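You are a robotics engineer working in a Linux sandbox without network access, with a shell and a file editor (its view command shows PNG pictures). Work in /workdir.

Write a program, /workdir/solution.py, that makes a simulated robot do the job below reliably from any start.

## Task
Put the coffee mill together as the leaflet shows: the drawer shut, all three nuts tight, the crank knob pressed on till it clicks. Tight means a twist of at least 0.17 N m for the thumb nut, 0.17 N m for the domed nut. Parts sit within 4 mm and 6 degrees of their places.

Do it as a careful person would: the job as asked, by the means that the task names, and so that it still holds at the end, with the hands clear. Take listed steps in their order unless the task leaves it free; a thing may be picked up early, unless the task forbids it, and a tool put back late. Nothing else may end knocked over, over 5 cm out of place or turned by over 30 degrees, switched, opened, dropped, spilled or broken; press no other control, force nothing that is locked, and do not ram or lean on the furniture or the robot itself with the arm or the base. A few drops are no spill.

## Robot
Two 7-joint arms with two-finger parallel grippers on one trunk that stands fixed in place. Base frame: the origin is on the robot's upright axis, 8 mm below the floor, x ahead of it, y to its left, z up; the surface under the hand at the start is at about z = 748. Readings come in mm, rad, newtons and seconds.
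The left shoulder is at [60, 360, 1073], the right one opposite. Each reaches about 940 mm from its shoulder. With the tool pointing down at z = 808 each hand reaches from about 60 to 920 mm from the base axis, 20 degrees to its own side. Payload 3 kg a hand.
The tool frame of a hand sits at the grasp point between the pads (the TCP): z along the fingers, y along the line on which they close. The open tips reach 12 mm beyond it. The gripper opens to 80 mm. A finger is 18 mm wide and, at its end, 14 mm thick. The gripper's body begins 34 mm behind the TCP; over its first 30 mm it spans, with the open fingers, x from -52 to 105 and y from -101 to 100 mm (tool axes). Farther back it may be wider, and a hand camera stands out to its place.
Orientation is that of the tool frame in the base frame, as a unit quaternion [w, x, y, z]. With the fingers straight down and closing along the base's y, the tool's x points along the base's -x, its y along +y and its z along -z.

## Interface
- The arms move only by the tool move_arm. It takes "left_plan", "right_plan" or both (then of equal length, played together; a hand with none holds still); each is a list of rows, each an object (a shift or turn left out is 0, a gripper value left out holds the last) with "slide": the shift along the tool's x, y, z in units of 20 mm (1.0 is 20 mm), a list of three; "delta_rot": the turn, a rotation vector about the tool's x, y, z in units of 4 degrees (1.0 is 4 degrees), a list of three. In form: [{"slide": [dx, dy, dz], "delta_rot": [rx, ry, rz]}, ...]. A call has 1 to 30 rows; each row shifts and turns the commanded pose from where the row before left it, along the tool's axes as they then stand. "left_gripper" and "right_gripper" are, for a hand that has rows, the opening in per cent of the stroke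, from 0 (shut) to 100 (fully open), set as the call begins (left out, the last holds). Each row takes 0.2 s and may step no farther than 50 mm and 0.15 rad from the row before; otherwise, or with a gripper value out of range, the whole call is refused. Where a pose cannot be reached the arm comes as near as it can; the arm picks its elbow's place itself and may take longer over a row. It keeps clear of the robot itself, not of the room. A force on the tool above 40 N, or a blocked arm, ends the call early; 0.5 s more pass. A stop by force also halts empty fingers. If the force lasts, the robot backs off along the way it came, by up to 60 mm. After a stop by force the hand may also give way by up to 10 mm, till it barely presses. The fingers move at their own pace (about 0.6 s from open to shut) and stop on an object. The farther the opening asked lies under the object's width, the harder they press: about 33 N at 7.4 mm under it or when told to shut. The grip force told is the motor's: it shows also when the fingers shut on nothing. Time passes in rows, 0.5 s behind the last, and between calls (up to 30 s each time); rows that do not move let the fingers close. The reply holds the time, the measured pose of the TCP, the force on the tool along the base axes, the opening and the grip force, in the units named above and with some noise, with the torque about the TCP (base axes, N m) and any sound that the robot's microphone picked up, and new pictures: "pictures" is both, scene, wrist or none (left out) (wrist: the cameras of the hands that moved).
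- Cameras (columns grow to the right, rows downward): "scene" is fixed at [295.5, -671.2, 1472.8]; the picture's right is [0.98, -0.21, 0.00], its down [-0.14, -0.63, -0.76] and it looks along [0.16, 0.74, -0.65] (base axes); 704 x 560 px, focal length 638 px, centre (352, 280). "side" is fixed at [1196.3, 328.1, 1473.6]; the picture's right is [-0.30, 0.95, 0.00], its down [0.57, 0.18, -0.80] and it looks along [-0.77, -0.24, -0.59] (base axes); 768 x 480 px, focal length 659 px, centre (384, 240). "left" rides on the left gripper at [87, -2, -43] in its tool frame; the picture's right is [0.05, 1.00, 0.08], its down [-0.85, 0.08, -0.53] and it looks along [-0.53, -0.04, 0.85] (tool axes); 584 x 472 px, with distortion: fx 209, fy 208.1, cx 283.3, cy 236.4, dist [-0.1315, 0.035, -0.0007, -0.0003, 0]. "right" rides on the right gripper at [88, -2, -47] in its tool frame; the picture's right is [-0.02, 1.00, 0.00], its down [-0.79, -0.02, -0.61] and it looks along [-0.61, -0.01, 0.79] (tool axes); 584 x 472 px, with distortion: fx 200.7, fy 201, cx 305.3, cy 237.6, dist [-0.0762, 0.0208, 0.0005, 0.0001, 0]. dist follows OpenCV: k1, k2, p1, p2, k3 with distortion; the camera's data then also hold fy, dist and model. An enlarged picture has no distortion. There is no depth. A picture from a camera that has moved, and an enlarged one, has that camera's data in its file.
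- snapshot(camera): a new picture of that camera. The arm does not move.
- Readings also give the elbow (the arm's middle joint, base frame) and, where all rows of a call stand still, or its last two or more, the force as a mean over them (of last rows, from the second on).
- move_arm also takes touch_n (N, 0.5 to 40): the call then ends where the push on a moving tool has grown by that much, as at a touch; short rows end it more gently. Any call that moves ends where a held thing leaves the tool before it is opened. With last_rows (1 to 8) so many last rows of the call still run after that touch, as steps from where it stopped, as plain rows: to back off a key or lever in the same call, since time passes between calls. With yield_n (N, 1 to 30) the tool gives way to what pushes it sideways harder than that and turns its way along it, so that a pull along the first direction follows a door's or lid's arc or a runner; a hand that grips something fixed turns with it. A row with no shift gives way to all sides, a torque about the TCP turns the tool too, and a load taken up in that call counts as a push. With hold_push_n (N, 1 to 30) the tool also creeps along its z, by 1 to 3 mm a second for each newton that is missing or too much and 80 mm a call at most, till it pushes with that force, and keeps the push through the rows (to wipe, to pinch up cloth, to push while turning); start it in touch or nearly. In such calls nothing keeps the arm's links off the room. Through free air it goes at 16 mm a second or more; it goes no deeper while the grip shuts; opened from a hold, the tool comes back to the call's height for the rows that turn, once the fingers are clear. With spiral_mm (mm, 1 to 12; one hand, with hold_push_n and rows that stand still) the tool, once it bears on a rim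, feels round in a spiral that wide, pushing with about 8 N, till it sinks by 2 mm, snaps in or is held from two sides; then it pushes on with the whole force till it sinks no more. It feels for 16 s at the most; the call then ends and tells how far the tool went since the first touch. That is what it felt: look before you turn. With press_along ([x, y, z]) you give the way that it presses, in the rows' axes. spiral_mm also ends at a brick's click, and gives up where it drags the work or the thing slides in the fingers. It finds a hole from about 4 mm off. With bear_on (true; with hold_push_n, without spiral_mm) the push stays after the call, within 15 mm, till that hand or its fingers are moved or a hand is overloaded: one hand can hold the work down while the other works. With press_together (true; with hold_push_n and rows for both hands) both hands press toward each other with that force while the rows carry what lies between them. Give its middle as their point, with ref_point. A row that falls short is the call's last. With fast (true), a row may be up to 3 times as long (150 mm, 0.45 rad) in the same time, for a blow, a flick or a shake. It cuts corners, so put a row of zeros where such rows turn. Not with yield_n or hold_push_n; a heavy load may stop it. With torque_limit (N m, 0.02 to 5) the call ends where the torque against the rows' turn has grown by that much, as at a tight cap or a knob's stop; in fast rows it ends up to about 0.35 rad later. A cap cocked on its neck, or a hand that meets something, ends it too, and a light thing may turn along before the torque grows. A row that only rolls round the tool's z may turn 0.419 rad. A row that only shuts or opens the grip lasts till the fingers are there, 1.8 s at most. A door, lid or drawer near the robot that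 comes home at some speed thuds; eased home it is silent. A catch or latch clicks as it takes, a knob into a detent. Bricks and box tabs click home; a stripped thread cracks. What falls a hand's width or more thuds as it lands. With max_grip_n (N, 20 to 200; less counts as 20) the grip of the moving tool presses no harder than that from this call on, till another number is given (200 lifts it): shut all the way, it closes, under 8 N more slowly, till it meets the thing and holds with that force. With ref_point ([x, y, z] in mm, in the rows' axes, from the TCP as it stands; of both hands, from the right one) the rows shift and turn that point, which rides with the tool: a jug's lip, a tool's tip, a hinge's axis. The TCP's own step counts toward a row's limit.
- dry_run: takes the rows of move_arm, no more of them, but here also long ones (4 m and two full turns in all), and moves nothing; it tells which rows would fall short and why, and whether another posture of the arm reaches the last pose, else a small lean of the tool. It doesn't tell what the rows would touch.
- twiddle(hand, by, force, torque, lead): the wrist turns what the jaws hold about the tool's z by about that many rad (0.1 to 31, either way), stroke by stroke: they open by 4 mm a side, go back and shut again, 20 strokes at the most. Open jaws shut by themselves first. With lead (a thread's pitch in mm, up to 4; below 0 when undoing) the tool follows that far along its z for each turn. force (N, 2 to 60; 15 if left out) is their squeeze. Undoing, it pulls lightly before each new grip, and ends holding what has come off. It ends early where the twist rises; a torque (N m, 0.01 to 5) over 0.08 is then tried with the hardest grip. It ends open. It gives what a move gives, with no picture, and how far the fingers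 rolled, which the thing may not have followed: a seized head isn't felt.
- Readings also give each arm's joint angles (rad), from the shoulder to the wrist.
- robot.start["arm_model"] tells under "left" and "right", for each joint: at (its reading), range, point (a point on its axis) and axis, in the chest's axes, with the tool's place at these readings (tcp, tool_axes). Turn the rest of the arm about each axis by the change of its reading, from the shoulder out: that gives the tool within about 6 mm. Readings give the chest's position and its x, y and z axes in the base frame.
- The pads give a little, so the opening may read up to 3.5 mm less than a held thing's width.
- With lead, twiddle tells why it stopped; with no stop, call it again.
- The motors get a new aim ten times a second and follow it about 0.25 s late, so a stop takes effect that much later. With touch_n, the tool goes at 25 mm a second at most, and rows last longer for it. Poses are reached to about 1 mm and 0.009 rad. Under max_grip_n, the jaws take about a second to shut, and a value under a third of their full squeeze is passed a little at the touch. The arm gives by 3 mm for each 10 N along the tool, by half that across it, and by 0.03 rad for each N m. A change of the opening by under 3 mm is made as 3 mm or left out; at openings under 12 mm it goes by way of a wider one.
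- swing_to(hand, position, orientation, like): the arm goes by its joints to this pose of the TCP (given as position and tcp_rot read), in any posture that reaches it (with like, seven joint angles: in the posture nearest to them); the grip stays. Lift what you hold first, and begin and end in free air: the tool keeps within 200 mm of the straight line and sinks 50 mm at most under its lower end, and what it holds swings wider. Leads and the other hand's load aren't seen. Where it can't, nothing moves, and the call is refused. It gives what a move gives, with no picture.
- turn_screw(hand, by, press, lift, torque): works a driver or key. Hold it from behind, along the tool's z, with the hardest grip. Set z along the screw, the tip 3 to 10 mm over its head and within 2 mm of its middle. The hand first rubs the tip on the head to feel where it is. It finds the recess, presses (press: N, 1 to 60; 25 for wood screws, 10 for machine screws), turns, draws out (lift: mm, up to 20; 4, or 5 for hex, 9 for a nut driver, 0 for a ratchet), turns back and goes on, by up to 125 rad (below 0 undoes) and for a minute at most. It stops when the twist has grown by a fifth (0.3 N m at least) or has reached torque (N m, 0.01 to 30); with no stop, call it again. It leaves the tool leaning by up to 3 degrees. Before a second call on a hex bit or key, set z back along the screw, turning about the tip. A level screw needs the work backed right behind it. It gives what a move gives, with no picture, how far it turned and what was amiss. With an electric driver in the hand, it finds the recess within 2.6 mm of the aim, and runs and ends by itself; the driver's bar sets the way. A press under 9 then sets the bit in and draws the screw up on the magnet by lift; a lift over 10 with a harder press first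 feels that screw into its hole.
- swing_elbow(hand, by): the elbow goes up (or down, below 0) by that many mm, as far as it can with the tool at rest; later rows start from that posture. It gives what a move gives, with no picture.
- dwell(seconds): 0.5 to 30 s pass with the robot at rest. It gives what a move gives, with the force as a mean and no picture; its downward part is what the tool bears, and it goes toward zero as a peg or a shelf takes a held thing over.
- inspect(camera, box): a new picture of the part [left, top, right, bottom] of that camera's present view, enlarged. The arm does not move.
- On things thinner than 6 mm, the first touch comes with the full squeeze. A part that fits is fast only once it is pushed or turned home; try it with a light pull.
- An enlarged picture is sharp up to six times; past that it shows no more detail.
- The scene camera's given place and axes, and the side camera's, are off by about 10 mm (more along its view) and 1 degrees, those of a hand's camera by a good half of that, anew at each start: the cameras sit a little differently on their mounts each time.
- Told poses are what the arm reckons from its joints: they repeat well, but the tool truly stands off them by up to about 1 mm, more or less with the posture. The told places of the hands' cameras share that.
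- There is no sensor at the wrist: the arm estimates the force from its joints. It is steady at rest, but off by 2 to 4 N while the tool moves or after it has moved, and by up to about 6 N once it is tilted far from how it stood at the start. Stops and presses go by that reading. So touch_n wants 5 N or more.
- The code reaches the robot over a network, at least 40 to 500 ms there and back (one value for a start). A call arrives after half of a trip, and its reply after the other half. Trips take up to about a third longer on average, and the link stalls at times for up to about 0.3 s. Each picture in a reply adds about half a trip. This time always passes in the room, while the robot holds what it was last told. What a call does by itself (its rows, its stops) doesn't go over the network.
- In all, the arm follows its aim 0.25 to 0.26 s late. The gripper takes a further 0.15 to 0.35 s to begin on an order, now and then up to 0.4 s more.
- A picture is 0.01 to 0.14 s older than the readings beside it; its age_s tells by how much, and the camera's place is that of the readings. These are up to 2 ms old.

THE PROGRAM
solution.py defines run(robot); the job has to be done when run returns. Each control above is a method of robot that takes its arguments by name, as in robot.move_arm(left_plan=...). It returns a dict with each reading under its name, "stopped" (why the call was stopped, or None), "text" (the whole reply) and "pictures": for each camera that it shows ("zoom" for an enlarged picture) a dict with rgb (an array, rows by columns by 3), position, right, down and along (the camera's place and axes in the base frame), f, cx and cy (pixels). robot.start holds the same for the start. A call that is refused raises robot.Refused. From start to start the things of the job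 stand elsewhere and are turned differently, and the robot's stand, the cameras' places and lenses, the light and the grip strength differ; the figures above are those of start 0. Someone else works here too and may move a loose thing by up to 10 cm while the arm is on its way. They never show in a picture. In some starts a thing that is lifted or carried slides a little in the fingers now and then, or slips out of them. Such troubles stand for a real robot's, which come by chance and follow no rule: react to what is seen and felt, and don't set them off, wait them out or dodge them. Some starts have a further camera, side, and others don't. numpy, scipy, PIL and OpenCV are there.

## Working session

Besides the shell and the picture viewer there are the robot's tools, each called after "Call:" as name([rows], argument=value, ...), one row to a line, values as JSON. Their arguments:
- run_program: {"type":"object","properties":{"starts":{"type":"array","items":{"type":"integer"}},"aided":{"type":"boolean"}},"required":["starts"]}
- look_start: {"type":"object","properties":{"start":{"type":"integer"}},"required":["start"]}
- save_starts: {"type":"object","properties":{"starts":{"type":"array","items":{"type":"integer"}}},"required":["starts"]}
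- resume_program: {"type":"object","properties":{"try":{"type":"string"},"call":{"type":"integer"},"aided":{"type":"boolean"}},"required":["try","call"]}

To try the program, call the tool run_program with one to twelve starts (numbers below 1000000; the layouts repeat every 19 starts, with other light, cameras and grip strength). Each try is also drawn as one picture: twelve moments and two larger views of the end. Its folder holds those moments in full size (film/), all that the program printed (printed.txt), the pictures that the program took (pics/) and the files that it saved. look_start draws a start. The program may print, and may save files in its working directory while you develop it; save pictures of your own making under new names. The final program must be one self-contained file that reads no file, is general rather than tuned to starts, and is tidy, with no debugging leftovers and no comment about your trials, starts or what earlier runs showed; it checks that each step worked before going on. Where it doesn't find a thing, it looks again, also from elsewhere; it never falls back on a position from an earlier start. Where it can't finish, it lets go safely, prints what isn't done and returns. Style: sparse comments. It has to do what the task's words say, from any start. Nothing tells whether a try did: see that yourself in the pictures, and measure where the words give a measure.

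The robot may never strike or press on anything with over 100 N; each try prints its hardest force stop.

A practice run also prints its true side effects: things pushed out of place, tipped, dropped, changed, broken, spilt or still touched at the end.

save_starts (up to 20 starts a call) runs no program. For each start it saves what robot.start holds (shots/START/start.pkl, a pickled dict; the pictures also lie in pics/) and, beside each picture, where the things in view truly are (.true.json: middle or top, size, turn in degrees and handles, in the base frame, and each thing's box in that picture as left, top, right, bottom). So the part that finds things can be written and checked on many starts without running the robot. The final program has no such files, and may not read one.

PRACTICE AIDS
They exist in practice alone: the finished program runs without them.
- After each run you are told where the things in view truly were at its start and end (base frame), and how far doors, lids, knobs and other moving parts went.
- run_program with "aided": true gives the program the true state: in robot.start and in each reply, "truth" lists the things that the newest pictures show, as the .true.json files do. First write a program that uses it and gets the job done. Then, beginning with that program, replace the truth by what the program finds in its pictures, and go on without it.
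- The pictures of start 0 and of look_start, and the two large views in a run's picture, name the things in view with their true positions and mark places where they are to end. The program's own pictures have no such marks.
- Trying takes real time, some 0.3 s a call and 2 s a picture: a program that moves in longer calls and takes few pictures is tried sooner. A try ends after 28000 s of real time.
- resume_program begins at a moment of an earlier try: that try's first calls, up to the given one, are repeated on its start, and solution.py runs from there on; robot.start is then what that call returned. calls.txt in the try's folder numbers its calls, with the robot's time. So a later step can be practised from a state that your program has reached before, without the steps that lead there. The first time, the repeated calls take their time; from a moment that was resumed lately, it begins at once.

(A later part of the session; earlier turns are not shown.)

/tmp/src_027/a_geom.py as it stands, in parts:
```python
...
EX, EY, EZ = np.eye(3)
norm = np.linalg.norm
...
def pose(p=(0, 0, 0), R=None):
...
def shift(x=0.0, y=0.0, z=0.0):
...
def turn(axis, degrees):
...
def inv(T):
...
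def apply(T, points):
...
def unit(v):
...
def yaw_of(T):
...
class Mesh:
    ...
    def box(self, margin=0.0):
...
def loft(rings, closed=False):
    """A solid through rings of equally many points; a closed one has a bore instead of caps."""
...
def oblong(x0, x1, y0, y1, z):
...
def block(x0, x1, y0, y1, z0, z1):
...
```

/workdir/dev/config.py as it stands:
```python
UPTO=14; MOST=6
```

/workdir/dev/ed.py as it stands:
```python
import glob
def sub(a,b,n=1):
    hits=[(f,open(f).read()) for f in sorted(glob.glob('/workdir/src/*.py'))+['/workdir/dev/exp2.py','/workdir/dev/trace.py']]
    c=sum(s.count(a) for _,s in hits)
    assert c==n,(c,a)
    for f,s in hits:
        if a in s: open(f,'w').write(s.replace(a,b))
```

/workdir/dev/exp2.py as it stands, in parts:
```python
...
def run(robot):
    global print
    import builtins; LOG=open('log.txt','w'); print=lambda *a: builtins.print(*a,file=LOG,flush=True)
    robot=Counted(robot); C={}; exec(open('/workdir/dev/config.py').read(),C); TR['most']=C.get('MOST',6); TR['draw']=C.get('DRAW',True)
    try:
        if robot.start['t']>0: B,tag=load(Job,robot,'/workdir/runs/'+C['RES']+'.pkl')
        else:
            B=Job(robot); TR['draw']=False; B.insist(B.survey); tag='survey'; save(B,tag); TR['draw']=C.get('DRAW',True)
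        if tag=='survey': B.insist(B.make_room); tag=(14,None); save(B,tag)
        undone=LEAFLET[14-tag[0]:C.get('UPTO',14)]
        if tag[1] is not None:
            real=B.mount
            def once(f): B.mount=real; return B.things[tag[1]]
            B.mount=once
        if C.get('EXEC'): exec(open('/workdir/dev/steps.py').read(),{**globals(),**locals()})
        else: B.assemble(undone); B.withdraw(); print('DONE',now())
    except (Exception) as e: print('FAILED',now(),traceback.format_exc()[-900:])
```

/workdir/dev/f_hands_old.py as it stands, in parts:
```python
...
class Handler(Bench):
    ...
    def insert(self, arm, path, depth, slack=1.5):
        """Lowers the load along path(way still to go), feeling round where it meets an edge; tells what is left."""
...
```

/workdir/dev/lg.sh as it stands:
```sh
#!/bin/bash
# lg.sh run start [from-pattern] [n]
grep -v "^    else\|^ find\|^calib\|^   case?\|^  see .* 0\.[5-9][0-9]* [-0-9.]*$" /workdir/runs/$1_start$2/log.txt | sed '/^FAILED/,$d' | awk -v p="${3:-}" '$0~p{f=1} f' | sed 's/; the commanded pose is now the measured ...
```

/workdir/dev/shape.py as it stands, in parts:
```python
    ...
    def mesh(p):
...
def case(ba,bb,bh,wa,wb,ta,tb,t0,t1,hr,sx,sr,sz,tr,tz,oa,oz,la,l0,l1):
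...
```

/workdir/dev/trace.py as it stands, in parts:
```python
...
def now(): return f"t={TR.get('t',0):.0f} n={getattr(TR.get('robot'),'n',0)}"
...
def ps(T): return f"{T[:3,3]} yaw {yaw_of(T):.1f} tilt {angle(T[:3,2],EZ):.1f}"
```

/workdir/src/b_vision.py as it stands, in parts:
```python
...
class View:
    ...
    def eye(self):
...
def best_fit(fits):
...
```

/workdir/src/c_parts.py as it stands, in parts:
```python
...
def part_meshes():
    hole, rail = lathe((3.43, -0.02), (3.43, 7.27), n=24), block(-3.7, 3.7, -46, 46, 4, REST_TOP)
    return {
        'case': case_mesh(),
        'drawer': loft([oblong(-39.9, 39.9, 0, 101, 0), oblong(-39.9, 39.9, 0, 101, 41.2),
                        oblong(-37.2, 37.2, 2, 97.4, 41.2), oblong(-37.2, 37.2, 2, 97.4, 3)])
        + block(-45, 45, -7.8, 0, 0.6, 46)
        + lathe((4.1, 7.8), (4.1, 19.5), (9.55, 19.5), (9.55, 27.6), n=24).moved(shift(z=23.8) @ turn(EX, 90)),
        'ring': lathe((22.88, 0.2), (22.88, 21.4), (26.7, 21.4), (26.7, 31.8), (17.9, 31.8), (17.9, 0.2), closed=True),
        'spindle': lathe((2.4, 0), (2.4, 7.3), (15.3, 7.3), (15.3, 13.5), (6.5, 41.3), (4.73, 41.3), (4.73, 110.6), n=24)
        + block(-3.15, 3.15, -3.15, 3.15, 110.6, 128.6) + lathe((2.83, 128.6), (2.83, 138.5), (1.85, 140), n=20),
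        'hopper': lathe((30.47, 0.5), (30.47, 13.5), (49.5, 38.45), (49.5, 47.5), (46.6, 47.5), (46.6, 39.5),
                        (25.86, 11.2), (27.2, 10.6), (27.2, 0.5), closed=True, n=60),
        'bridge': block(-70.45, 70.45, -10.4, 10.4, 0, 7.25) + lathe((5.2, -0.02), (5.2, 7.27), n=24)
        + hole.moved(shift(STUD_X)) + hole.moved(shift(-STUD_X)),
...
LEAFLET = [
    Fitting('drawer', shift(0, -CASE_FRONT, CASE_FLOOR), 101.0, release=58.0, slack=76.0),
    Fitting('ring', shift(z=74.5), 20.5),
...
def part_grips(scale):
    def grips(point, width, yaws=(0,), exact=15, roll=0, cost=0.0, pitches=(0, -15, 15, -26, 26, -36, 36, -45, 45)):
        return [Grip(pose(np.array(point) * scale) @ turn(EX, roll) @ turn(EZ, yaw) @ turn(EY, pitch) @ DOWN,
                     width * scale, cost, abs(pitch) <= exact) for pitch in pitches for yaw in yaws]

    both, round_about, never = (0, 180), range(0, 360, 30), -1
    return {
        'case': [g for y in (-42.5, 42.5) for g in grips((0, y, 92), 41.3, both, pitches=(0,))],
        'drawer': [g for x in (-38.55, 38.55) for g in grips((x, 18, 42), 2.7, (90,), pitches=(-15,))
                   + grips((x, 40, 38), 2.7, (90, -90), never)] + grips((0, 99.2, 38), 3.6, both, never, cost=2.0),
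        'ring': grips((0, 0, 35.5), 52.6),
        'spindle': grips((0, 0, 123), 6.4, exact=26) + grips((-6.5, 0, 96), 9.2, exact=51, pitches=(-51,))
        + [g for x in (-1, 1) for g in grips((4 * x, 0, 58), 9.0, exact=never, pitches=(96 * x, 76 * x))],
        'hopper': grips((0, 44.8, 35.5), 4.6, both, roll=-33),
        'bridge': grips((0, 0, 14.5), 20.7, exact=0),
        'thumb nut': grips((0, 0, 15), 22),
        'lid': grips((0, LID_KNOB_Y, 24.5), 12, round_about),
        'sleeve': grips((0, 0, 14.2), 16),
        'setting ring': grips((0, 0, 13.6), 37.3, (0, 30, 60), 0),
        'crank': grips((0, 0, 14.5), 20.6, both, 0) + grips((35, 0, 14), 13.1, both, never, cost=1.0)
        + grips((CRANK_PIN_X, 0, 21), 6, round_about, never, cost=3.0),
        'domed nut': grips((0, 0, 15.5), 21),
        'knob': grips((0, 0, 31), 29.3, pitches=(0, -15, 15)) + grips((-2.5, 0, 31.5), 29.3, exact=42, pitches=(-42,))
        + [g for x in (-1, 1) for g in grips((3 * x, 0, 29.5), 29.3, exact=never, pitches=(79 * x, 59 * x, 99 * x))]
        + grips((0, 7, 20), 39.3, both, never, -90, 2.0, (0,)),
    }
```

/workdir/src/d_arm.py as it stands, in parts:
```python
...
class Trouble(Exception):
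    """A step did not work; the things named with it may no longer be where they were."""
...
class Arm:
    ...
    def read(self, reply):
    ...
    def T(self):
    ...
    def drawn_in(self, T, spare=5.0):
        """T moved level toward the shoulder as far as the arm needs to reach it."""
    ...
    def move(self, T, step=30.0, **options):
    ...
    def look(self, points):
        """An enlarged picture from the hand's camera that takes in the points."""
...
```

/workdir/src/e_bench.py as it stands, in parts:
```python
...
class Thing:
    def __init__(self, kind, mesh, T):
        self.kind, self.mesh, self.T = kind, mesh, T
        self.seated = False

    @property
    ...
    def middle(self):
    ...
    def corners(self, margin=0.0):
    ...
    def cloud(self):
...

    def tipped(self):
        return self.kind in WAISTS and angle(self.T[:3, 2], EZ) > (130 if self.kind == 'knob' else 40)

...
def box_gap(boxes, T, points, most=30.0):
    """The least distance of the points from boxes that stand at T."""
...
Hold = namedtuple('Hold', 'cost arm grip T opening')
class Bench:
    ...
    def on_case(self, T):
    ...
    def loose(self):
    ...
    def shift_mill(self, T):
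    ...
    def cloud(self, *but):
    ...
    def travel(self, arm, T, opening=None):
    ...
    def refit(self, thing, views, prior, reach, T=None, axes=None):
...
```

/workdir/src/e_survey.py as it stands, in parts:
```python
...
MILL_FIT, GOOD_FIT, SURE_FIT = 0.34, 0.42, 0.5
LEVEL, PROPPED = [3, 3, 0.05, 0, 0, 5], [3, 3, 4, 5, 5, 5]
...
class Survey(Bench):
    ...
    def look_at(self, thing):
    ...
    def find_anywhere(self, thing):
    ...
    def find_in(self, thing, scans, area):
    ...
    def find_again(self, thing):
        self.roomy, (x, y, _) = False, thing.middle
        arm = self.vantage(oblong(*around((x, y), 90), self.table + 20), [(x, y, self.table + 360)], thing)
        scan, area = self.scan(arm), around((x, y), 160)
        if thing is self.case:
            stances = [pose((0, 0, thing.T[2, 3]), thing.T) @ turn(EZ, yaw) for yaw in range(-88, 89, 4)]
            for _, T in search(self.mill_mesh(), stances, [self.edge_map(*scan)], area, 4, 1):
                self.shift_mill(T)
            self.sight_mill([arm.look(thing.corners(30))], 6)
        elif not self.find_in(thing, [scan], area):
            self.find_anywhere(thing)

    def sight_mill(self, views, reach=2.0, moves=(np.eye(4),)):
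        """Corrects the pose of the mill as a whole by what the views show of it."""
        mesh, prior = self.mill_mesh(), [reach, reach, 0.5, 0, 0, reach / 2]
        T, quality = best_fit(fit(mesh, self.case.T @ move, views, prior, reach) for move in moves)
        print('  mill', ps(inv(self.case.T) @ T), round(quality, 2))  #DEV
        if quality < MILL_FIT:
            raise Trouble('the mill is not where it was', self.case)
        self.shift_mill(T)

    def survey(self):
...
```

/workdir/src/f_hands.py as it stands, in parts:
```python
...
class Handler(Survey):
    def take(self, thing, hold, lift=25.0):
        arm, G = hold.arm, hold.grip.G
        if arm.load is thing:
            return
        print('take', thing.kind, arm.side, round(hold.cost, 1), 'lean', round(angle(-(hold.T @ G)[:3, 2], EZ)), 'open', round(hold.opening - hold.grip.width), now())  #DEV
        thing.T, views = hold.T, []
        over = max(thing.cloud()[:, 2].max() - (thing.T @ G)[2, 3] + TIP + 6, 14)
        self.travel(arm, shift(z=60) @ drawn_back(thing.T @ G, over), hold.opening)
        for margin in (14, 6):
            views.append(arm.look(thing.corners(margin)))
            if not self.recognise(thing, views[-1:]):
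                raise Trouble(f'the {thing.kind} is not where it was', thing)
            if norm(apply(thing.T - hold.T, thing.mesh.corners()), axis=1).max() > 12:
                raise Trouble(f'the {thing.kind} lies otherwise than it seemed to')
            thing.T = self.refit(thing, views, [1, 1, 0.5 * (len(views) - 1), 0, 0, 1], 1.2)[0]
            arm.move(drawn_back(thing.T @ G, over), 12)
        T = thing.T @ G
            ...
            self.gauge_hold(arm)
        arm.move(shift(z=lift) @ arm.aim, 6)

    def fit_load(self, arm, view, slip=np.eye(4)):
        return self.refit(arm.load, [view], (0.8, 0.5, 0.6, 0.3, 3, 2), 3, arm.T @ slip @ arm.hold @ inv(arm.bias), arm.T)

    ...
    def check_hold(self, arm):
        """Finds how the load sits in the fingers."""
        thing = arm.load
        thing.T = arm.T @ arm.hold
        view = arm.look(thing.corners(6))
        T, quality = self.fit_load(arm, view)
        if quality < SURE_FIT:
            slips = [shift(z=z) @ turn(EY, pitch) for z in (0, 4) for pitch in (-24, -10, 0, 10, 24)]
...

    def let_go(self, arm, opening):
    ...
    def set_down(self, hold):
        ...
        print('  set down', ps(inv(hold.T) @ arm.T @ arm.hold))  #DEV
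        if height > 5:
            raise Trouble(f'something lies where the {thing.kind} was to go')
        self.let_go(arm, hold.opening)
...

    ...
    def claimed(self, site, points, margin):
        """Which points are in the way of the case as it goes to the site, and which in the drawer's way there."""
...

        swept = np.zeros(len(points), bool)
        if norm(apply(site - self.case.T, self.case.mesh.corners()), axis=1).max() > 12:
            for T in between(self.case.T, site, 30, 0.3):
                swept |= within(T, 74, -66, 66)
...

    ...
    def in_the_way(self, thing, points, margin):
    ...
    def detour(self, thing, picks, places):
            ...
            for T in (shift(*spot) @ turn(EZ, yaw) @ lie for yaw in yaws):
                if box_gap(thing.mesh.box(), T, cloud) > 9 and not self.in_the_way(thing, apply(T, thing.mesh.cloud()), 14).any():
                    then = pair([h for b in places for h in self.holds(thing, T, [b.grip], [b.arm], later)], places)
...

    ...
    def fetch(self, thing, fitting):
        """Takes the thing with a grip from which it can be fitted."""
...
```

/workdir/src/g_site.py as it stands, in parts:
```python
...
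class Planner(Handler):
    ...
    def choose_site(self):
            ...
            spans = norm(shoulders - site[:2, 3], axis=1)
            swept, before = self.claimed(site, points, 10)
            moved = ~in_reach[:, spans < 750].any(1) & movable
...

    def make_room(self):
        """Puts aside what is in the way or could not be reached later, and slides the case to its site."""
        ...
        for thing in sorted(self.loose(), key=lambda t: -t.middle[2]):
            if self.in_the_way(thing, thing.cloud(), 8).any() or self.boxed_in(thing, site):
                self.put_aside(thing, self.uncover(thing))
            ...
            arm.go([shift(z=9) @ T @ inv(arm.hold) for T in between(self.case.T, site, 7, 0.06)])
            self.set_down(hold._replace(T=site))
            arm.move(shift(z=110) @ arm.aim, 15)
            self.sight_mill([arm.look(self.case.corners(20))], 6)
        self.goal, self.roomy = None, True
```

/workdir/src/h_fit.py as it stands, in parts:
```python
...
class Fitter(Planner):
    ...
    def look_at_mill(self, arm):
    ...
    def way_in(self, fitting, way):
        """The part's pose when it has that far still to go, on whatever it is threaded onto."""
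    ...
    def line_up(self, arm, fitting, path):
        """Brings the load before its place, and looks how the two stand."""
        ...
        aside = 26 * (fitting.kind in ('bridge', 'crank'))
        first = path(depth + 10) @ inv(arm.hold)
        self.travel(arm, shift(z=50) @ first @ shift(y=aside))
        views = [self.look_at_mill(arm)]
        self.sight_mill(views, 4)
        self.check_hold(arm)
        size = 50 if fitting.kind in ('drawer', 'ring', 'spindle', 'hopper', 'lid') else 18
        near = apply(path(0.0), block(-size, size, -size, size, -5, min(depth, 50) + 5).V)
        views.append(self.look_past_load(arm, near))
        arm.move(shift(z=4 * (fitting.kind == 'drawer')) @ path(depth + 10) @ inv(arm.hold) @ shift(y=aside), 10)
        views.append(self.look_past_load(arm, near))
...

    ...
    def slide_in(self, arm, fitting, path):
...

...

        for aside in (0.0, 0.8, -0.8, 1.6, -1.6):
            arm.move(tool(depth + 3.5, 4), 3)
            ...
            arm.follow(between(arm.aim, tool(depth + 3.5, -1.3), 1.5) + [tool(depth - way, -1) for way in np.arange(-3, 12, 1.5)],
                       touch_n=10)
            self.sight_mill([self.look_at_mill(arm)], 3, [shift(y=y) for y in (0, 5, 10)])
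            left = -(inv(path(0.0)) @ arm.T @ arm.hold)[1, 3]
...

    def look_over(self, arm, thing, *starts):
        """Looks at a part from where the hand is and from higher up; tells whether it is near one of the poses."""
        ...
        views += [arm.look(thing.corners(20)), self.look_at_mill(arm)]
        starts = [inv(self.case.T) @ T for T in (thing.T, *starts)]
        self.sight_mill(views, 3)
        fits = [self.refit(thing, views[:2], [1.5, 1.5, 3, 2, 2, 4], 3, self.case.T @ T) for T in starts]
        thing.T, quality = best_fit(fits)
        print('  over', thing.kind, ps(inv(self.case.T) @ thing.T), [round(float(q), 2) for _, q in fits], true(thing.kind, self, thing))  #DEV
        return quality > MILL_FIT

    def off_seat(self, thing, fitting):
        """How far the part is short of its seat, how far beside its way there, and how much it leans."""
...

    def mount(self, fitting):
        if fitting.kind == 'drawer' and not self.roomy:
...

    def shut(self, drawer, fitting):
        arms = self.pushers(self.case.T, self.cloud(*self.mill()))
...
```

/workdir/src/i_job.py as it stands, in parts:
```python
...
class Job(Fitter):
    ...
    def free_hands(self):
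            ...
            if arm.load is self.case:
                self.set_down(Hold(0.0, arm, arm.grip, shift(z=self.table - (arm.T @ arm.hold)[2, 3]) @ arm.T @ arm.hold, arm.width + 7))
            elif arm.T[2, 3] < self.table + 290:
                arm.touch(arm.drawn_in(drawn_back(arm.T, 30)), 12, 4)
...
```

```bash
cd /workdir && cat > /tmp/e.py <<'E'
import sys; sys.path.insert(0,'/workdir/dev')
from ed import sub
sub("""loft([oblong(-39.9, 39.9, 0, 101, 0), oblong(-39.9, 39.9, 0, 101, 41.2),
                        oblong(-37.2, 37.2, 2, 97.4, 41.2), oblong(-37.2, 37.2, 2, 97.4, 3)])
        + block(-45, 45, -7.8, 0, 0.6, 46)""","""loft([oblong(-39.55, 39.55, 0, 101.1, 0), oblong(-39.55, 39.55, 0, 101.1, 40.1),
                        oblong(-35.58, 35.58, 0.1, 97.1, 40.1), oblong(-35.58, 35.58, 0.1, 97.1, 3.5)])
        + block(-45.17, 45.17, -7.8, 0.2, 0.7, 45.8)""")
sub("for x in (-38.55, 38.55) for g in grips((x, 18, 42), 2.7,","for x in (-37.57, 37.57) for g in grips((x, 18, 42), 3.5,")
sub("grips((x, 40, 38), 2.7, (90, -90), never)] + grips((0, 99.2, 38), 3.6,","grips((x, 40, 38), 3.5, (90, -90), never)] + grips((0, 99.1, 38), 3.5,")
sub("release=58.0, slack=76.0","release=58.0, slack=90.0")
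sub("grips((0, y, 92), 41.3","grips((0, y, 88), 41.3")
sub("        if height > 5:\n","        if height > 5 and thing is not self.case:\n")
sub("""                self.set_down(Hold(0.0, arm, arm.grip, shift(z=self.table - (arm.T @ arm.hold)[2, 3]) @ arm.T @ arm.hold, arm.width + 7))
""","""                T = arm.T @ arm.hold
                self.set_down(Hold(0.0, arm, arm.grip, shift(*T[:2, 3], self.table) @ turn(EZ, yaw_of(T)), arm.width + 7))
                self.lost.append(self.case)
""")
sub("""        arm.move(shift(z=lift) @ arm.aim, 6)
""","""        arm.move(shift(z=lift) @ arm.aim, 6)
        if thing.kind == 'drawer' and box_gap(thing.mesh.box(), thing.T, self.case.cloud()) < 10:
            arm.move(pose(20 * unit((thing.middle - self.case.middle) * [1, 1, 0])) @ arm.aim, 6)
""")
sub("""        if norm(apply(site - self.case.T, self.case.mesh.corners()), axis=1).max() > 12:
""","""        if not self.case.near(site):
""")
sub("if norm(apply(thing.T - hold.T, thing.mesh.corners()), axis=1).max() > 12:","if not thing.near(hold.T):")
sub("    def tipped(self):","""    def near(self, T, within=12.0):
        return norm(apply(self.T - T, self.mesh.corners()), axis=1).max() < within

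    def tipped(self):""")
sub("if self.in_the_way(thing, thing.cloud(), 8).any()","if self.in_the_way(thing, thing.cloud(), 11).any()")
sub("self.claimed(site, points, 10)","self.claimed(site, points, 13)")
sub("apply(T, thing.mesh.cloud()), 14).any()","apply(T, thing.mesh.cloud()), 17).any()")
sub("""            self.sight_mill([arm.look(self.case.corners(20))], 6)
""","""            self.sight_mill([arm.look(self.case.corners(20))], 5, [inv(site) @ T for T in lags])
            if not self.case.near(site):
                raise Trouble('the case is not yet where it was to go')
""")
sub("""            self.set_down(hold._replace(T=site))
""","""            self.set_down(hold._replace(T=site))
            lags = [site @ hold.grip.G @ turn(EZ, yaw) @ inv(hold.grip.G) for yaw in (0, -6, 6, -12, 12)]
""")
# sighting
sub("""    def sight_mill(self, views, reach=2.0, moves=(np.eye(4),)):
        \"\"\"Corrects the pose of the mill as a whole by what the views show of it.\"\"\"
""","""    def sight_mill(self, views, reach=2.0, moves=(np.eye(4),), least=0.0):
        \"\"\"Corrects the pose of the mill as a whole, if the views show it off by at least that much.\"\"\"
""")
sub("""            raise Trouble('the mill is not where it was', self.case)
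        self.shift_mill(T)""","""            raise Trouble('the mill is not where it was', self.case)
        if not self.case.near(T, least):
            self.shift_mill(T)""")
sub("self.sight_mill([self.look_at_mill(arm)], 3, [shift(y=y) for y in (0, 5, 10)])","self.sight_mill([self.look_at_mill(arm)], 1.5, [shift(y=y) for y in (0, 4, 8, 12)], 5)")
sub("for aside in (0.0, 0.8, -0.8, 1.6, -1.6):","for aside in (0.0, 1.3, -1.3):")
sub("""                       touch_n=10)
            self.sight""","""                       touch_n=8)
            self.sight""")
sub("""        first = path(depth + 10) @ inv(arm.hold)
        self.travel(arm, shift(z=50) @ first @ shift(y=aside))
        views = [self.look_at_mill(arm)]
        self.sight_mill(views, 4)
        self.check_hold(arm)
""","""        before = (lambda: shift(z=4) @ path(depth + 17)) if fitting.kind == 'drawer' else (lambda: path(depth + 10))
        height = max(50, self.table + 190 - before()[2, 3])
        self.travel(arm, arm.drawn_in(shift(z=height) @ before() @ inv(arm.hold) @ shift(y=aside)))
        self.check_hold(arm)
        views = [self.look_at_mill(arm)]
        self.sight_mill(views, 4)
""")
sub("arm.move(shift(z=4 * (fitting.kind == 'drawer')) @ path(depth + 10) @ inv(arm.hold) @ shift(y=aside), 10)","arm.move(before() @ inv(arm.hold) @ shift(y=aside), 12)")
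a=open('/workdir/src/h_fit.py').read(); i=a.index("    def mount("); j=a.index("    def shut(")
sub(a[i:j],'''    def in_place(self, thing, fitting):
        short, beside, lean = self.off_seat(thing, fitting)
        loose_fit = fitting.slack > 3
        return (-3 < short < fitting.slack + 0.5 and beside < (8 if fitting.kind == 'drawer' else 3)
                and lean < (12 if loose_fit else 5.5) and all(arm.load is not thing for arm in self.arms))

    def put_on(self, thing, fitting):
        hold = self.fetch(thing, fitting)
        arm, way_round = hold.arm, pose(R=inv(self.on_case(fitting.seat)) @ hold.T)

        def path(way):
            return self.way_in(fitting, way) @ way_round

        self.line_up(arm, fitting, path)
        thing.guesses = [inv(self.case.T) @ path(way) for way in np.arange(0, fitting.depth, 5)]
        left = (self.slide_in if fitting.kind == 'drawer' else self.lower)(arm, fitting, path)
        if left > fitting.depth * self.scale - 2.2:
            arm.move(path(left + 17) @ inv(arm.hold), 4)
            raise Trouble(f'the {thing.kind} did not go in')
        self.let_go(arm, hold.opening)
        if not self.look_over(arm, thing, path(0.0)):
            raise Trouble(f'the {thing.kind} is not where it was let go', thing)
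        print(' mounted', thing.kind, np.array(self.off_seat(thing, fitting)), now())  #DEV

    def mount(self, fitting):
        loads = [arm.load for arm in self.arms]
        thing = max((t for t in self.loose() if t.kind == fitting.kind), key=lambda t: (t in loads, t.middle[2] > self.table + 90))
        if not self.in_place(thing, fitting):
            if fitting.kind == 'drawer' and not self.roomy:
                self.make_room()
            self.put_on(thing, fitting)
        if not self.in_place(thing, fitting):
            raise Trouble(f'the {thing.kind} is not in its place')
        thing.seated = True
        return thing

''')
sub("""        starts = [inv(self.case.T) @ T for T in (thing.T, *starts)]
        self.sight_mill(views, 3)
""","""        starts = [inv(self.case.T) @ T for T in (thing.T, *starts)]
        for view in views:
            view.blockers.append(thing.solid)
        self.sight_mill(views, 3)
        for view in views:
            view.blockers.pop()
""")
sub("        self.seated = False\n","        self.seated, self.guesses = False, []  # guesses: where on the case it may have come to rest\n")
sub("""        elif not self.find_in(thing, [scan], area):
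            self.find_anywhere(thing)
""","""        elif not self.find_on_mill(thing) and not self.find_in(thing, [scan], area):
            self.find_anywhere(thing)

    def find_on_mill(self, thing):
        starts, thing.guesses = [self.case.T @ T for T in thing.guesses], []
        if not starts:
            return False
        thing.T = starts[len(starts) // 2]
        views = [self.look_at(thing)]
        thing.T, quality = best_fit(self.refit(thing, views, PROPPED, 4, T) for T in starts)
        print('  on mill?', ps(inv(self.case.T) @ thing.T), round(quality, 2))  #DEV
        return quality > SURE_FIT
""")
E
python3 /tmp/e.py && python3 build.py dev/trace.py dev/exp2.py && echo 'UPTO=14; MOST=4' > dev/config.py
```

```text
2244 lines
```

Call:
run_program(starts=[1,10,8,18], aided=true)

```text
start 1: the program ran to its end; ended at 771 s after 483 calls; force stops 0; side effects: wj mill lid is still touched; picture: runs/029_start1/film.png
truly, at the start (base frame, mm): mill case middle [610.0, 125.0, 822.0], turned -95.0 degrees; grounds drawer middle [584.0, 478.0, 766.0], turned -170.0 degrees; burr ring middle [789.0, 188.0, 759.0], turned -124.0 degrees; burr spindle middle [560.0, 317.0, 811.0], turned 86.0 degrees; bean hopper middle [445.0, 126.0, 766.0], turned -29.0 degrees; bridge bar middle [718.0, -79.0, 760.0], turned -87.0 degrees; half lid middle [542.0, -227.0, 755.0], turned 30.0 degrees; half lid middle [477.0, -8.0, 755.0], turned 3.0 degrees; spacer sleeve middle [771.0, 118.0, 749.0], turned -163.0 degrees; setting ring middle [461.0, -62.0, 747.0], turned 29.0 degrees; crank arm middle [779.0, -23.0, 755.0], turned -57.0 degrees; thumb nut middle [565.0, -37.0, 749.0], turned 109.0 degrees; thumb nut middle [426.0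, 237.0, 749.0], turned 125.0 degrees; domed nut middle [716.0, -251.0, 752.0], turned -141.0 degrees; crank knob middle [457.0, -261.0, 757.0], turned -90.0 degrees; parts rest middle [692.0, -81.0, 750.0], turned -87.0 degrees
truly, at the end (base frame, mm): mill case middle [611.0, 125.0, 822.0], turned -94.0 degrees; grounds drawer middle [590.0, 125.0, 777.0], turned -94.0 degrees; burr ring middle [611.0, 124.0, 831.0], turned -156.0 degrees; burr spindle middle [611.0, 125.0, 863.0], turned -2.0 degrees; bean hopper middle [611.0, 124.0, 858.0], turned -1.0 degrees; bridge bar middle [611.0, 124.0, 885.0], turned -94.0 degrees; half lid middle [382.0, -360.0, 1131.0], turned -89.0 degrees; half lid middle [640.0, 123.0, 887.0], turned -94.0 degrees; spacer sleeve middle [771.0, 118.0, 749.0], turned -163.0 degrees; setting ring middle [461.0, -62.0, 747.0], turned 29.0 degrees; crank arm middle [779.0, -23.0, 755.0], turned -57.0 degrees; thumb nut middle [607.0, 68.0, 895.0], turned -152.0 degrees; thumb nut middle [615.0, 182.0, 895.0], turned -147.0 degrees; domed nut middle [716.0, -251.0, 752.0], turned -141.0 degrees; crank knob middle [457.0, -261.0, 757.0], turned -90.0 degrees; spindle holder middle [641.0, 341.0, 754.0], turned -127.0 degrees

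start 10: the program ran to its end; ended at 793 s after 458 calls; force stops 0; side effects: wj mill lid is still touched; picture: runs/029_start10/film.png
truly, at the start (base frame, mm): mill case middle [610.0, 307.0, 818.0], turned -96.0 degrees; grounds drawer middle [424.0, 190.0, 762.0], turned -76.0 degrees; burr ring middle [732.0, 356.0, 755.0], turned -127.0 degrees; burr spindle middle [689.0, 601.0, 807.0], turned -71.0 degrees; bean hopper middle [423.0, 573.0, 762.0], turned -100.0 degrees; bridge bar middle [649.0, 42.0, 756.0], turned -83.0 degrees; half lid middle [516.0, -67.0, 751.0], turned 69.0 degrees; half lid middle [765.0, 89.0, 751.0], turned -111.0 degrees; spacer sleeve middle [679.0, 183.0, 745.0], turned 91.0 degrees; setting ring middle [802.0, -57.0, 743.0], turned -8.0 degrees; crank arm middle [748.0, -77.0, 751.0], turned -59.0 degrees; thumb nut middle [617.0, 144.0, 745.0], turned -26.0 degrees; thumb nut middle [597.0, -140.0, 745.0], turned 8.0 degrees; domed nut middle [704.0, -127.0, 748.0], turned 112.0 degrees; crank knob middle [419.0, 45.0, 753.0], turned 147.0 degrees; parts rest middle [623.0, 39.0, 746.0], turned -83.0 degrees
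truly, at the end (base frame, mm): mill case middle [612.0, 307.0, 818.0], turned -96.0 degrees; grounds drawer middle [591.0, 309.0, 773.0], turned -96.0 degrees; burr ring middle [612.0, 306.0, 828.0], turned -61.0 degrees; burr spindle middle [612.0, 307.0, 860.0], turned -96.0 degrees; bean hopper middle [613.0, 306.0, 855.0], turned -138.0 degrees; bridge bar middle [612.0, 307.0, 882.0], turned -96.0 degrees; half lid middle [634.0, 304.0, 873.0], turned -96.0 degrees; half lid middle [305.0, 566.0, 1131.0], turned 90.0 degrees; spacer sleeve middle [679.0, 183.0, 745.0], turned 91.0 degrees; setting ring middle [802.0, -57.0, 743.0], turned -8.0 degrees; crank arm middle [748.0, -77.0, 751.0], turned -59.0 degrees; thumb nut middle [605.0, 249.0, 892.0], turned 35.0 degrees; thumb nut middle [618.0, 364.0, 892.0], turned -141.0 degrees; domed nut middle [704.0, -127.0, 748.0], turned 112.0 degrees; crank knob middle [419.0, 45.0, 753.0], turned 147.0 degrees; parts rest middle [623.0, 39.0, 746.0], turned -83.0 degrees

start 8: the program ran to its end; ended at 369 s after 224 calls; force stops 0; side effects: wj mill drawer is still touched; picture: runs/029_start8/film.png
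truly, at the start (base frame, mm): mill case middle [712.0, 65.0, 814.0], turned 97.0 degrees; grounds drawer middle [416.0, 50.0, 756.0], turned 7.0 degrees; burr ring middle [609.0, 284.0, 748.0], turned 140.0 degrees; burr spindle middle [388.0, 272.0, 803.0], turned 132.0 degrees; bean hopper middle [497.0, 243.0, 756.0], turned 43.0 degrees; bridge bar middle [728.0, -148.0, 750.0], turned -73.0 degrees; half lid middle [705.0, -371.0, 744.0], turned -11.0 degrees; half lid middle [892.0, -157.0, 744.0], turned -33.0 degrees; spacer sleeve middle [597.0, -222.0, 739.0], turned 23.0 degrees; setting ring middle [834.0, -345.0, 736.0], turned -91.0 degrees; crank arm middle [562.0, -394.0, 745.0], turned -155.0 degrees; thumb nut middle [590.0, -138.0, 739.0], turned 133.0 degrees; thumb nut middle [631.0, -42.0, 739.0], turned 71.0 degrees; domed nut middle [500.0, -347.0, 742.0], turned -131.0 degrees; crank knob middle [474.0, -195.0, 746.0], turned 175.0 degrees; spindle holder middle [646.0, 207.0, 744.0], turned -76.0 degrees
truly, at the end (base frame, mm): mill case middle [632.0, 63.0, 814.0], turned -22.0 degrees; grounds drawer middle [581.0, -66.0, 764.0], turned -22.0 degrees; burr ring middle [609.0, 284.0, 748.0], turned 140.0 degrees; burr spindle middle [388.0, 272.0, 803.0], turned 132.0 degrees; bean hopper middle [497.0, 243.0, 756.0], turned 43.0 degrees; bridge bar middle [728.0, -148.0, 750.0], turned -73.0 degrees; half lid middle [705.0, -371.0, 744.0], turned -11.0 degrees; half lid middle [892.0, -157.0, 744.0], turned -33.0 degrees; spacer sleeve middle [597.0, -222.0, 739.0], turned 23.0 degrees; setting ring middle [834.0, -345.0, 736.0], turned -91.0 degrees; crank arm middle [562.0, -394.0, 745.0], turned -155.0 degrees; thumb nut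 middle [553.0, -164.0, 739.0], turned 117.0 degrees; thumb nut middle [457.0, -104.0, 739.0], turned 54.0 degrees; domed nut middle [500.0, -347.0, 742.0], turned -131.0 degrees; crank knob middle [474.0, -195.0, 746.0], turned 175.0 degrees; parts rest middle [723.0, -161.0, 739.0], turned -69.0 degrees

start 18: the program ran to its end; ended at 263 s after 139 calls; force stops 0; side effects: none; picture: runs/029_start18/film.png
truly, at the start (base frame, mm): mill case middle [558.0, -43.0, 823.0], turned -99.0 degrees; grounds drawer middle [521.0, 179.0, 767.0], turned -8.0 degrees; burr ring middle [682.0, 195.0, 760.0], turned -99.0 degrees; burr spindle middle [787.0, 26.0, 812.0], turned -91.0 degrees; bean hopper middle [646.0, 347.0, 767.0], turned 69.0 degrees; bridge bar middle [586.0, -279.0, 761.0], turned -129.0 degrees; half lid middle [388.0, -25.0, 755.0], turned 16.0 degrees; half lid middle [472.0, -422.0, 755.0], turned -76.0 degrees; spacer sleeve middle [346.0, -296.0, 750.0], turned 128.0 degrees; setting ring middle [713.0, -62.0, 747.0], turned -38.0 degrees; crank arm middle [697.0, -172.0, 756.0], turned 170.0 degrees; thumb nut middle [348.0, -180.0, 750.0], turned -75.0 degrees; thumb nut middle [401.0, 113.0, 750.0], turned -111.0 degrees; domed nut middle [682.0, -348.0, 753.0], turned -43.0 degrees; crank knob middle [332.0, -130.0, 757.0], turned 171.0 degrees; parts rest middle [566.0, -263.0, 750.0], turned -129.0 degrees
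truly, at the end (base frame, mm): mill case middle [558.0, -43.0, 823.0], turned -99.0 degrees; grounds drawer middle [576.0, 215.0, 767.0], turned -8.0 degrees; burr ring middle [682.0, 195.0, 760.0], turned -99.0 degrees; burr spindle middle [787.0, 26.0, 812.0], turned -91.0 degrees; bean hopper middle [646.0, 347.0, 767.0], turned 69.0 degrees; bridge bar middle [586.0, -279.0, 761.0], turned -129.0 degrees; half lid middle [431.0, -224.0, 755.0], turned -29.0 degrees; half lid middle [472.0, -422.0, 755.0], turned -76.0 degrees; spacer sleeve middle [346.0, -296.0, 750.0], turned 128.0 degrees; setting ring middle [713.0, -62.0, 747.0], turned -38.0 degrees; crank arm middle [697.0, -172.0, 756.0], turned 170.0 degrees; thumb nut middle [348.0, -180.0, 750.0], turned -75.0 degrees; thumb nut middle [401.0, 113.0, 750.0], turned -111.0 degrees; domed nut middle [682.0, -348.0, 753.0], turned -43.0 degrees; crank knob middle [332.0, -130.0, 757.0], turned 171.0 degrees; spindle holder middle [720.0, 60.0, 755.0], turned -112.0 degrees
```

```bash
cd /workdir && dev/lg.sh 029 1 "saved.*14" 400 | grep -v "^ *mill \[.* 0\.[5-9][0-9]*$\|^ *width\|elbow\|out of reach, app" | sed 's/ vs grip.*//' | awk '/stroke/{n++; if(n>3 && n%4) next} /peck/{m++; if(m>4 && m%8) next} {print}' | cut -c1-150
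```

```text
== saved 87 (14, None) t=137 n=87
take drawer left 3.0 lean 15 open 14 t=137 n=87
  inhand [-0.51  0.11  0.34] yaw 0.2 tilt 0.3 0.58 3.4
  inhand [-0.12 -0.39 -0.64] yaw 0.2 tilt 0.1 0.6 3.4
  drawer in 10.5 [-2.6 -0.8 -0.6]
  over drawer [  0.48 -110.66  7.86] yaw 0.1 tilt 4.0 [0.61, 0.3] T: d[-1.01  0.19  0.46] yaw -0 tilt 4
 mounted drawer [55.5  3.42  3.98] t=177 n=115
== saved 115 (14, 2) t=177 n=115
  pushed [-2.78 -0.76 -2.1 ] yaw -0.2 tilt 0.6 [-4.  0.5 -1.2]
  over drawer [  0.73 -55.62  10.86] yaw 0.0 tilt 0.2 [0.71, 0.43, 0.01] T: d[-1.13  0.33  0.78] yaw -0 tilt 0
== saved 127 (13, None) t=204 n=127
take ring left 1.7 lean 0 open 14 t=204 n=127
  see ring [791.06 191.85 742.91] yaw -45.1 tilt 0.0 0.1 0.0
the ring is not where it was; trying again
!! TROUBLE t=220 n=132 mount>put_on>fetch>take
take ring left 1.6 lean 0 open 14 t=227 n=142
  inhand [ 0.07  0.06 -0.05] yaw 0.0 tilt 0.4 0.68 51.2
  inhand [0.01 0.09 0.1 ] yaw -0.2 tilt 0.1 0.69 51.2
  down to -0.04 [-0.2  0.14] [ 0.4 -2.1  1.3] t=257 n=163
  over ring [ 0.19  0.14 72.39] yaw 30.3 tilt 0.3 [0.73, 0.73] T: d[0.04 0.44 0.07] yaw -62 tilt 0
 mounted ring [0.18 0.24 0.27] t=262 n=169
== saved 169 (12, None) t=262 n=169
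take spindle left 1.0 lean 0 open 14 t=262 n=169
  inhand [-0.01  0.02 -0.07] yaw -0.1 tilt 0.1 0.67 8.2
  inhand [0.21 0.11 0.13] yaw -0.5 tilt 0.3 0.68 8.2
  down to -0.64 [-0.74 -0.34] [ 0.  -1.  4.2] t=295 n=189
  over spindle [ 0.09 -0.06 52.06] yaw -0.7 tilt 0.0 [0.66, 0.68] T: d[0.34 0.35 0.14] yaw 92 tilt 0
 mounted spindle [-0.48  0.11  0.04] t=300 n=195
== saved 195 (11, None) t=300 n=195
take hopper left 8.6 lean 33 open 14 t=300 n=195
  inhand [-0.81 -0.44 -0.82] yaw 0.2 tilt 0.8 0.75 5.0
  inhand [-0.19 -0.01 -0.27] yaw 0.3 tilt 0.2 0.74 5.0
  down to -0.56 [-0.4  -0.32] [-2.4 -3.  1.2] t=331 n=217
  over hopper [ 0.5  -0.09 91.92] yaw -179.8 tilt 0.2 [0.7, 0.71] T: d[ 0.32  0.4  -0.4 ] yaw 94 tilt 0
 mounted hopper [-0.17  0.51  0.19] t=336 n=223
== saved 223 (10, None) t=336 n=223
take bridge right 1.2 lean 0 open 14 t=336 n=223
  > 358.0 right stopped in row 3 (right hand): the held thing left the tool
the right arm stopped: stopped in row 3 (right hand): the held thing left the tool; trying again
!! TROUBLE t=358 n=236 mount>put_on>line_up>travel>fly>go
take bridge right 1.1 lean 0 open 14 t=380 n=268
  inhand [ 0.21  0.17 -0.04] yaw 0.2 tilt 0.1 0.7 20.2
  host [ 0.09 -0.06 52.05] yaw 5.7 tilt 0.2 [  0.12  0.37 192.05] [(-91, 0.6), (-95, 0.61), (-89, 0.61), (-138, 0.47), (-68, 0.5), (-53, 0.49)] T:spi 
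  inhand [ 0.07 -0.04 -0.3 ] yaw -0.0 tilt 0.1 0.72 20.2
  down to 19.65 [-0.16 -0.42] [ 1.8  1.1 -0.2] t=423 n=290
  peck -0.7 [0.45 0.15] [0.35 0.33] 0.0 [0.8 0.3 3.7]
  peck -0.7 [-0.6  0.15] [-0.64  0.53] 1.0 [0.7 1.2 5.1]
  peck -0.8 [ 0.6 -0.3] [ 0.71 -0.11] -1.0 [0.9 0.3 2.8]
  peck 2.2 [-0.75 -0.3 ] [-0.32 -0.13] 0.0 [ 0.4 -0.7 -1.2]
  down to 4.75 [-0.11  0.17] [3.3 0.4 0.8] t=433 n=295
  over bridge [  0.41  -0.  139.62] yaw 179.8 tilt 0.6 [0.71, 0.7] T: d[ 0.19  0.85 -1.39] yaw -0 tilt 0
 mounted bridge [0.62 0.41 0.62] t=438 n=301
== saved 301 (9, None) t=438 n=301
take thumb nut right 1.0 lean 0 open 14 t=438 n=301
  bias [ 0.4  -0.05 -0.25] yaw 0.0 tilt 0.1
  inhand [ 0.04 -0.2  0.16] yaw -0.1 tilt 0.2 0.65 21.2
  inhand [-0.2  0.09  0.22] yaw -0.4 tilt 0.0 0.67 21.2
  down to 5.5 [-0.14 -0.06] [1.5 0.2 1.4] t=464 n=322
  over thumb nut [ 56.79  0.15 151.1 ] yaw 179.7 tilt 0.5 [0.71, 0.37] T: d[-0.19  0.09  0.46] yaw -177 tilt 0
 mounted thumb nut [4.93 0.52 0.5 ] t=468 n=328
== saved 328 (9, 16) t=468 n=328
  come over [ 56.93  0.06 152.14] yaw 179.7 tilt 0.4 0.72
  stroke 260 6.0 21.6 [-1.6  0.2  0.5] -0.24 False
  stroke 260 5.2 21.6 [-3.  -2.8  1.5] -0.17 False
  stroke 260 4.5 21.0 [-3.  -2.  -0.1] -0.25 False
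  stroke 260 3.8 21.0 [-2.2 -1.7  1.1] 0.02 False
  stroke 260 0.9 21.0 [ 2.1 -2.1  0.6] 0.21 False
  > 552.0 right stopped in row 5 (right hand): the torque grew by the amount asked
  > 555.2 right stopped in row 5 (right hand): the torque grew by the amount asked
  stroke 30 -0.5 21.6 [ 1.1 -0.5  0.1] -0.1 False
  over thumb nut [ 56.97  -0.24 146.88] yaw -0.2 tilt 0.4 [0.72, 0.72, 0.72] T: d[-0.76 -0.07 -0.96] yaw -58 tilt 0
== saved 366 (8, None) t=564 n=366
take thumb nut left 1.0 lean 0 open 14 t=564 n=366
  bias [-0.19  0.  0.11] yaw 0.1 tilt 0.1
  inhand [ 0.04  0.11 -0.16] yaw -0.1 tilt 0.1 0.65 21.4
  inhand [-0.11  0.08  0.1 ] yaw -0.0 tilt 0.1 0.64 21.4
  down to 5.61 [ 0.4 -0.4] [ 1.1 -2.3  0.3] t=595 n=387
  over thumb nut [-56.99  0.03 151.06] yaw -0.8 tilt 0.4 [0.67, 0.36] T: d[-0.37  1.16  0.71] yaw -176 tilt 0
 mounted thumb nut [4.9  0.29 0.44] t=600 n=393
== saved 393 (8, 17) t=600 n=393
  come over [-57.12  0.15 151.29] yaw -0.8 tilt 0.3 0.72
  stroke 260 3.1 21.0 [1.3 3.1 0.3] 0.01 False
  stroke 260 0.2 21.4 [-0.7 -1.3 -0.2] 0.01 False
  > 676.3 left stopped in row 3 (left hand): the torque grew by the amount asked
  > 679.0 left stopped in row 3 (left hand): the torque grew by the amount asked
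  over thumb nut [-57.2  0.15 145.86] yaw -0.3 tilt 0.2 [0.73, 0.73, 0.73] T: d[-0.54  0.46 -0.48] yaw -53 tilt 0
== saved 428 (7, None) t=688 n=428
take lid right 1.0 lean 0 open 14 t=688 n=428
  inhand [-0.54  0.41 -0.  ] yaw -0.0 tilt 1.2 0.73 11.5
  inhand [ 0.3  -0.36 -0.8 ] yaw -0.3 tilt 1.8 0.72 11.5
  down to -0.98 [0.68 0.06] [ 0.1 -1.  5.1] t=725 n=451
  mill [-1.  0.42  1.89] yaw 0.0 tilt 0.0 0.46
  over lid [ -0.4  0.22 126.14] yaw 0.1 tilt 0.5 [0.58, 0.57] T: d[ 0.02  0.98 -1.73] yaw 0 tilt 0
 mounted lid [2.57 0.45 0.47] t=731 n=457
== saved 457 (6, None) t=731 n=457
take lid right 1.1 lean 0 open 14 t=731 n=457
  inhand [-0.49 -0.49  0.15] yaw 0.2 tilt 0.3 0.72 11.5
  mill [2.72 3.09 0.16] yaw 1.7 tilt 0.0 0.27
the mill is not where it was; trying again
!! TROUBLE t=754 n=470 mount>put_on>line_up>sight_mill
  mill [-6.19  1.35 -0.02] yaw 1.5 tilt 0.0 0.28
the mill is not where it was; trying again
!! TROUBLE t=770 n=483 recover>find_again>sight_mill
```

```bash
cd /workdir && dev/lg.sh 029 8 "take drawer" 30 | sed 's/ vs grip.*//'; echo; dev/lg.sh 029 18 "saved" 30 | sed 's/ vs grip.*//'
```

```text
take drawer right 2.9 lean 15 open 14 t=243 n=130
  width 3.4 3.6 44.3 z 0.4
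  inhand [ 0.42 -0.78  0.8 ] yaw 0.7 tilt 0.3 0.52 3.4
  mill [ 2.57  0.97 -0.17] yaw 0.4 tilt 0.0 0.32
the mill is not where it was; trying again
!! TROUBLE t=263 n=144 mount>put_on>line_up>sight_mill
  mill [ 0.83 -1.17 -0.03] yaw 0.4 tilt 0.0 0.68
site 1.0 [631.8  63.72 731.22] yaw -21.9 tilt 0.0 from [631.8  63.72 731.22] yaw -21.9 tilt 0.0
  inhand [ 0.01 -0.39 -0.09] yaw -0.0 tilt 0.1 0.52 3.4
  mill [ 0.32  1.21 -0.14] yaw 0.3 tilt 0.0 0.52
  mill [ 0.16  0.17 -0.09] yaw -0.2 tilt 0.0 0.47
  inhand [-0.09  0.24  0.65] yaw -0.1 tilt 0.5 0.52 3.4
  mill [-0.34 -0.46 -0.07] yaw -0.1 tilt 0.0 0.56
  drawer in -2.3 [-0.5 -0.1  1. ]
  inhand [-0.23  0.83 -0.55] yaw 0.5 tilt 1.7 0.52 3.4
  mill [ 0.05 -0.53  0.  ] yaw -0.2 tilt 0.0 0.55
  drawer in -3.8 [ 0.8 -1.2 -0.3]
  inhand [-0.  0.89 -0.47] yaw -0.3 tilt 1.2 0.52 3.4
  mill [-0.2  -0.82 -0.21] yaw 0.0 tilt 0.0 0.6
  drawer in -1.8 [ 0.2 -0.5  0.6]
  inhand [-0.4  0.46 -0.25] yaw 0.4 tilt 1.1 0.53 3.4
the drawer did not go in; trying again
!! TROUBLE t=326 n=189 mount>put_on
  inhand [-0.05 -1.72 -0.85] yaw -0.2 tilt 2.9 0.53 3.4
  mill [-0.23  0.21 -0.07] yaw 0.2 tilt 0.0 0.52
  mill [ 0.05 -0.12  0.02] yaw -0.2 tilt 0.0 0.44
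  inhand [0.28 0.04 0.09] yaw 0.2 tilt 0.2 0.53 3.4
  mill [-0.23 -0.91 -0.06] yaw -0.0 tilt 0.0 0.58
  drawer in -2.1 [-1.  -1.7  3.3]
  inhand [-0.07  1.04 -0.72] yaw 0.0 tilt 1.6 0.51 3.4

== saved 68 survey t=115 n=68
site 10.0 [558.71 -43.03 743.45] yaw -99.5 tilt 0.0 from [558.71 -43.03 743.45] yaw -99.5 tilt 0.0
carry lid to [ 416.64 -250.6  743.45] yaw -30.0 tilt 0.0
take lid left 1.1 lean 0 open 14 t=115 n=68
  width 11.9 11.8 24.5 z 0.1
  > 140.8 right right hand out of reach, approached as far as the arm can: row 1
  elbow right 122 41 [-0.86 -0.78 -0.14  2.57 -0.1  1.34 -0.94] ((0.41278687966346356), (0.22918281247557193))
  inhand [-0.19  0.21  0.48] yaw 0.1 tilt 0.5 0.65 11.9
  set down [ 0.7  -0.5  0.98] yaw 0.1 tilt 0.1
== saved 87 (14, None) t=154 n=87
take drawer right 2.9 lean 15 open 14 t=154 n=87
  > 166.1 left left hand out of reach, approached as far as the arm can: row 1
  elbow left -124 -58 [-0.43 -0.78 -0.2  2.56 -0.14  1.36 -0.55] ((3.422339159737813), (0.47247042434881015))
  see drawer [512.42 141.82 743.91] yaw -2.8 tilt 0.0 0.1 0.0
the drawer is not where it was; trying again
!! TROUBLE t=179 n=95 mount>put_on>fetch>take
site 9.0 [558.71 -43.03 743.45] yaw -99.5 tilt 0.0 from [558.71 -43.03 743.45] yaw -99.5 tilt 0.0
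take drawer right 3.4 lean 15 open 14 t=195 n=106
  see drawer [572.23 180.56 744.73] yaw -7.7 tilt 0.4 0.42 0.0
the drawer is not where it was; trying again
!! TROUBLE t=217 n=111 mount>put_on>fetch>take
site 9.0 [558.71 -43.03 743.45] yaw -99.5 tilt 0.0 from [558.71 -43.03 743.45] yaw -99.5 tilt 0.0
take drawer right 3.5 lean 15 open 14 t=225 n=121
  see drawer [572.07 180.37 744.71] yaw -7.7 tilt 0.4 0.4 0.0
the drawer is not where it was; trying again
!! TROUBLE t=240 n=125 mount>put_on>fetch>take
site 9.0 [558.71 -43.03 743.45] yaw -99.5 tilt 0.0 from [558.71 -43.03 743.45] yaw -99.5 tilt 0.0
take drawer right 3.5 lean 15 open 14 t=248 n=135
  see drawer [571.99 180.41 744.92] yaw -7.7 tilt 0.3 0.4 0.0
the drawer is not where it was; trying again
```

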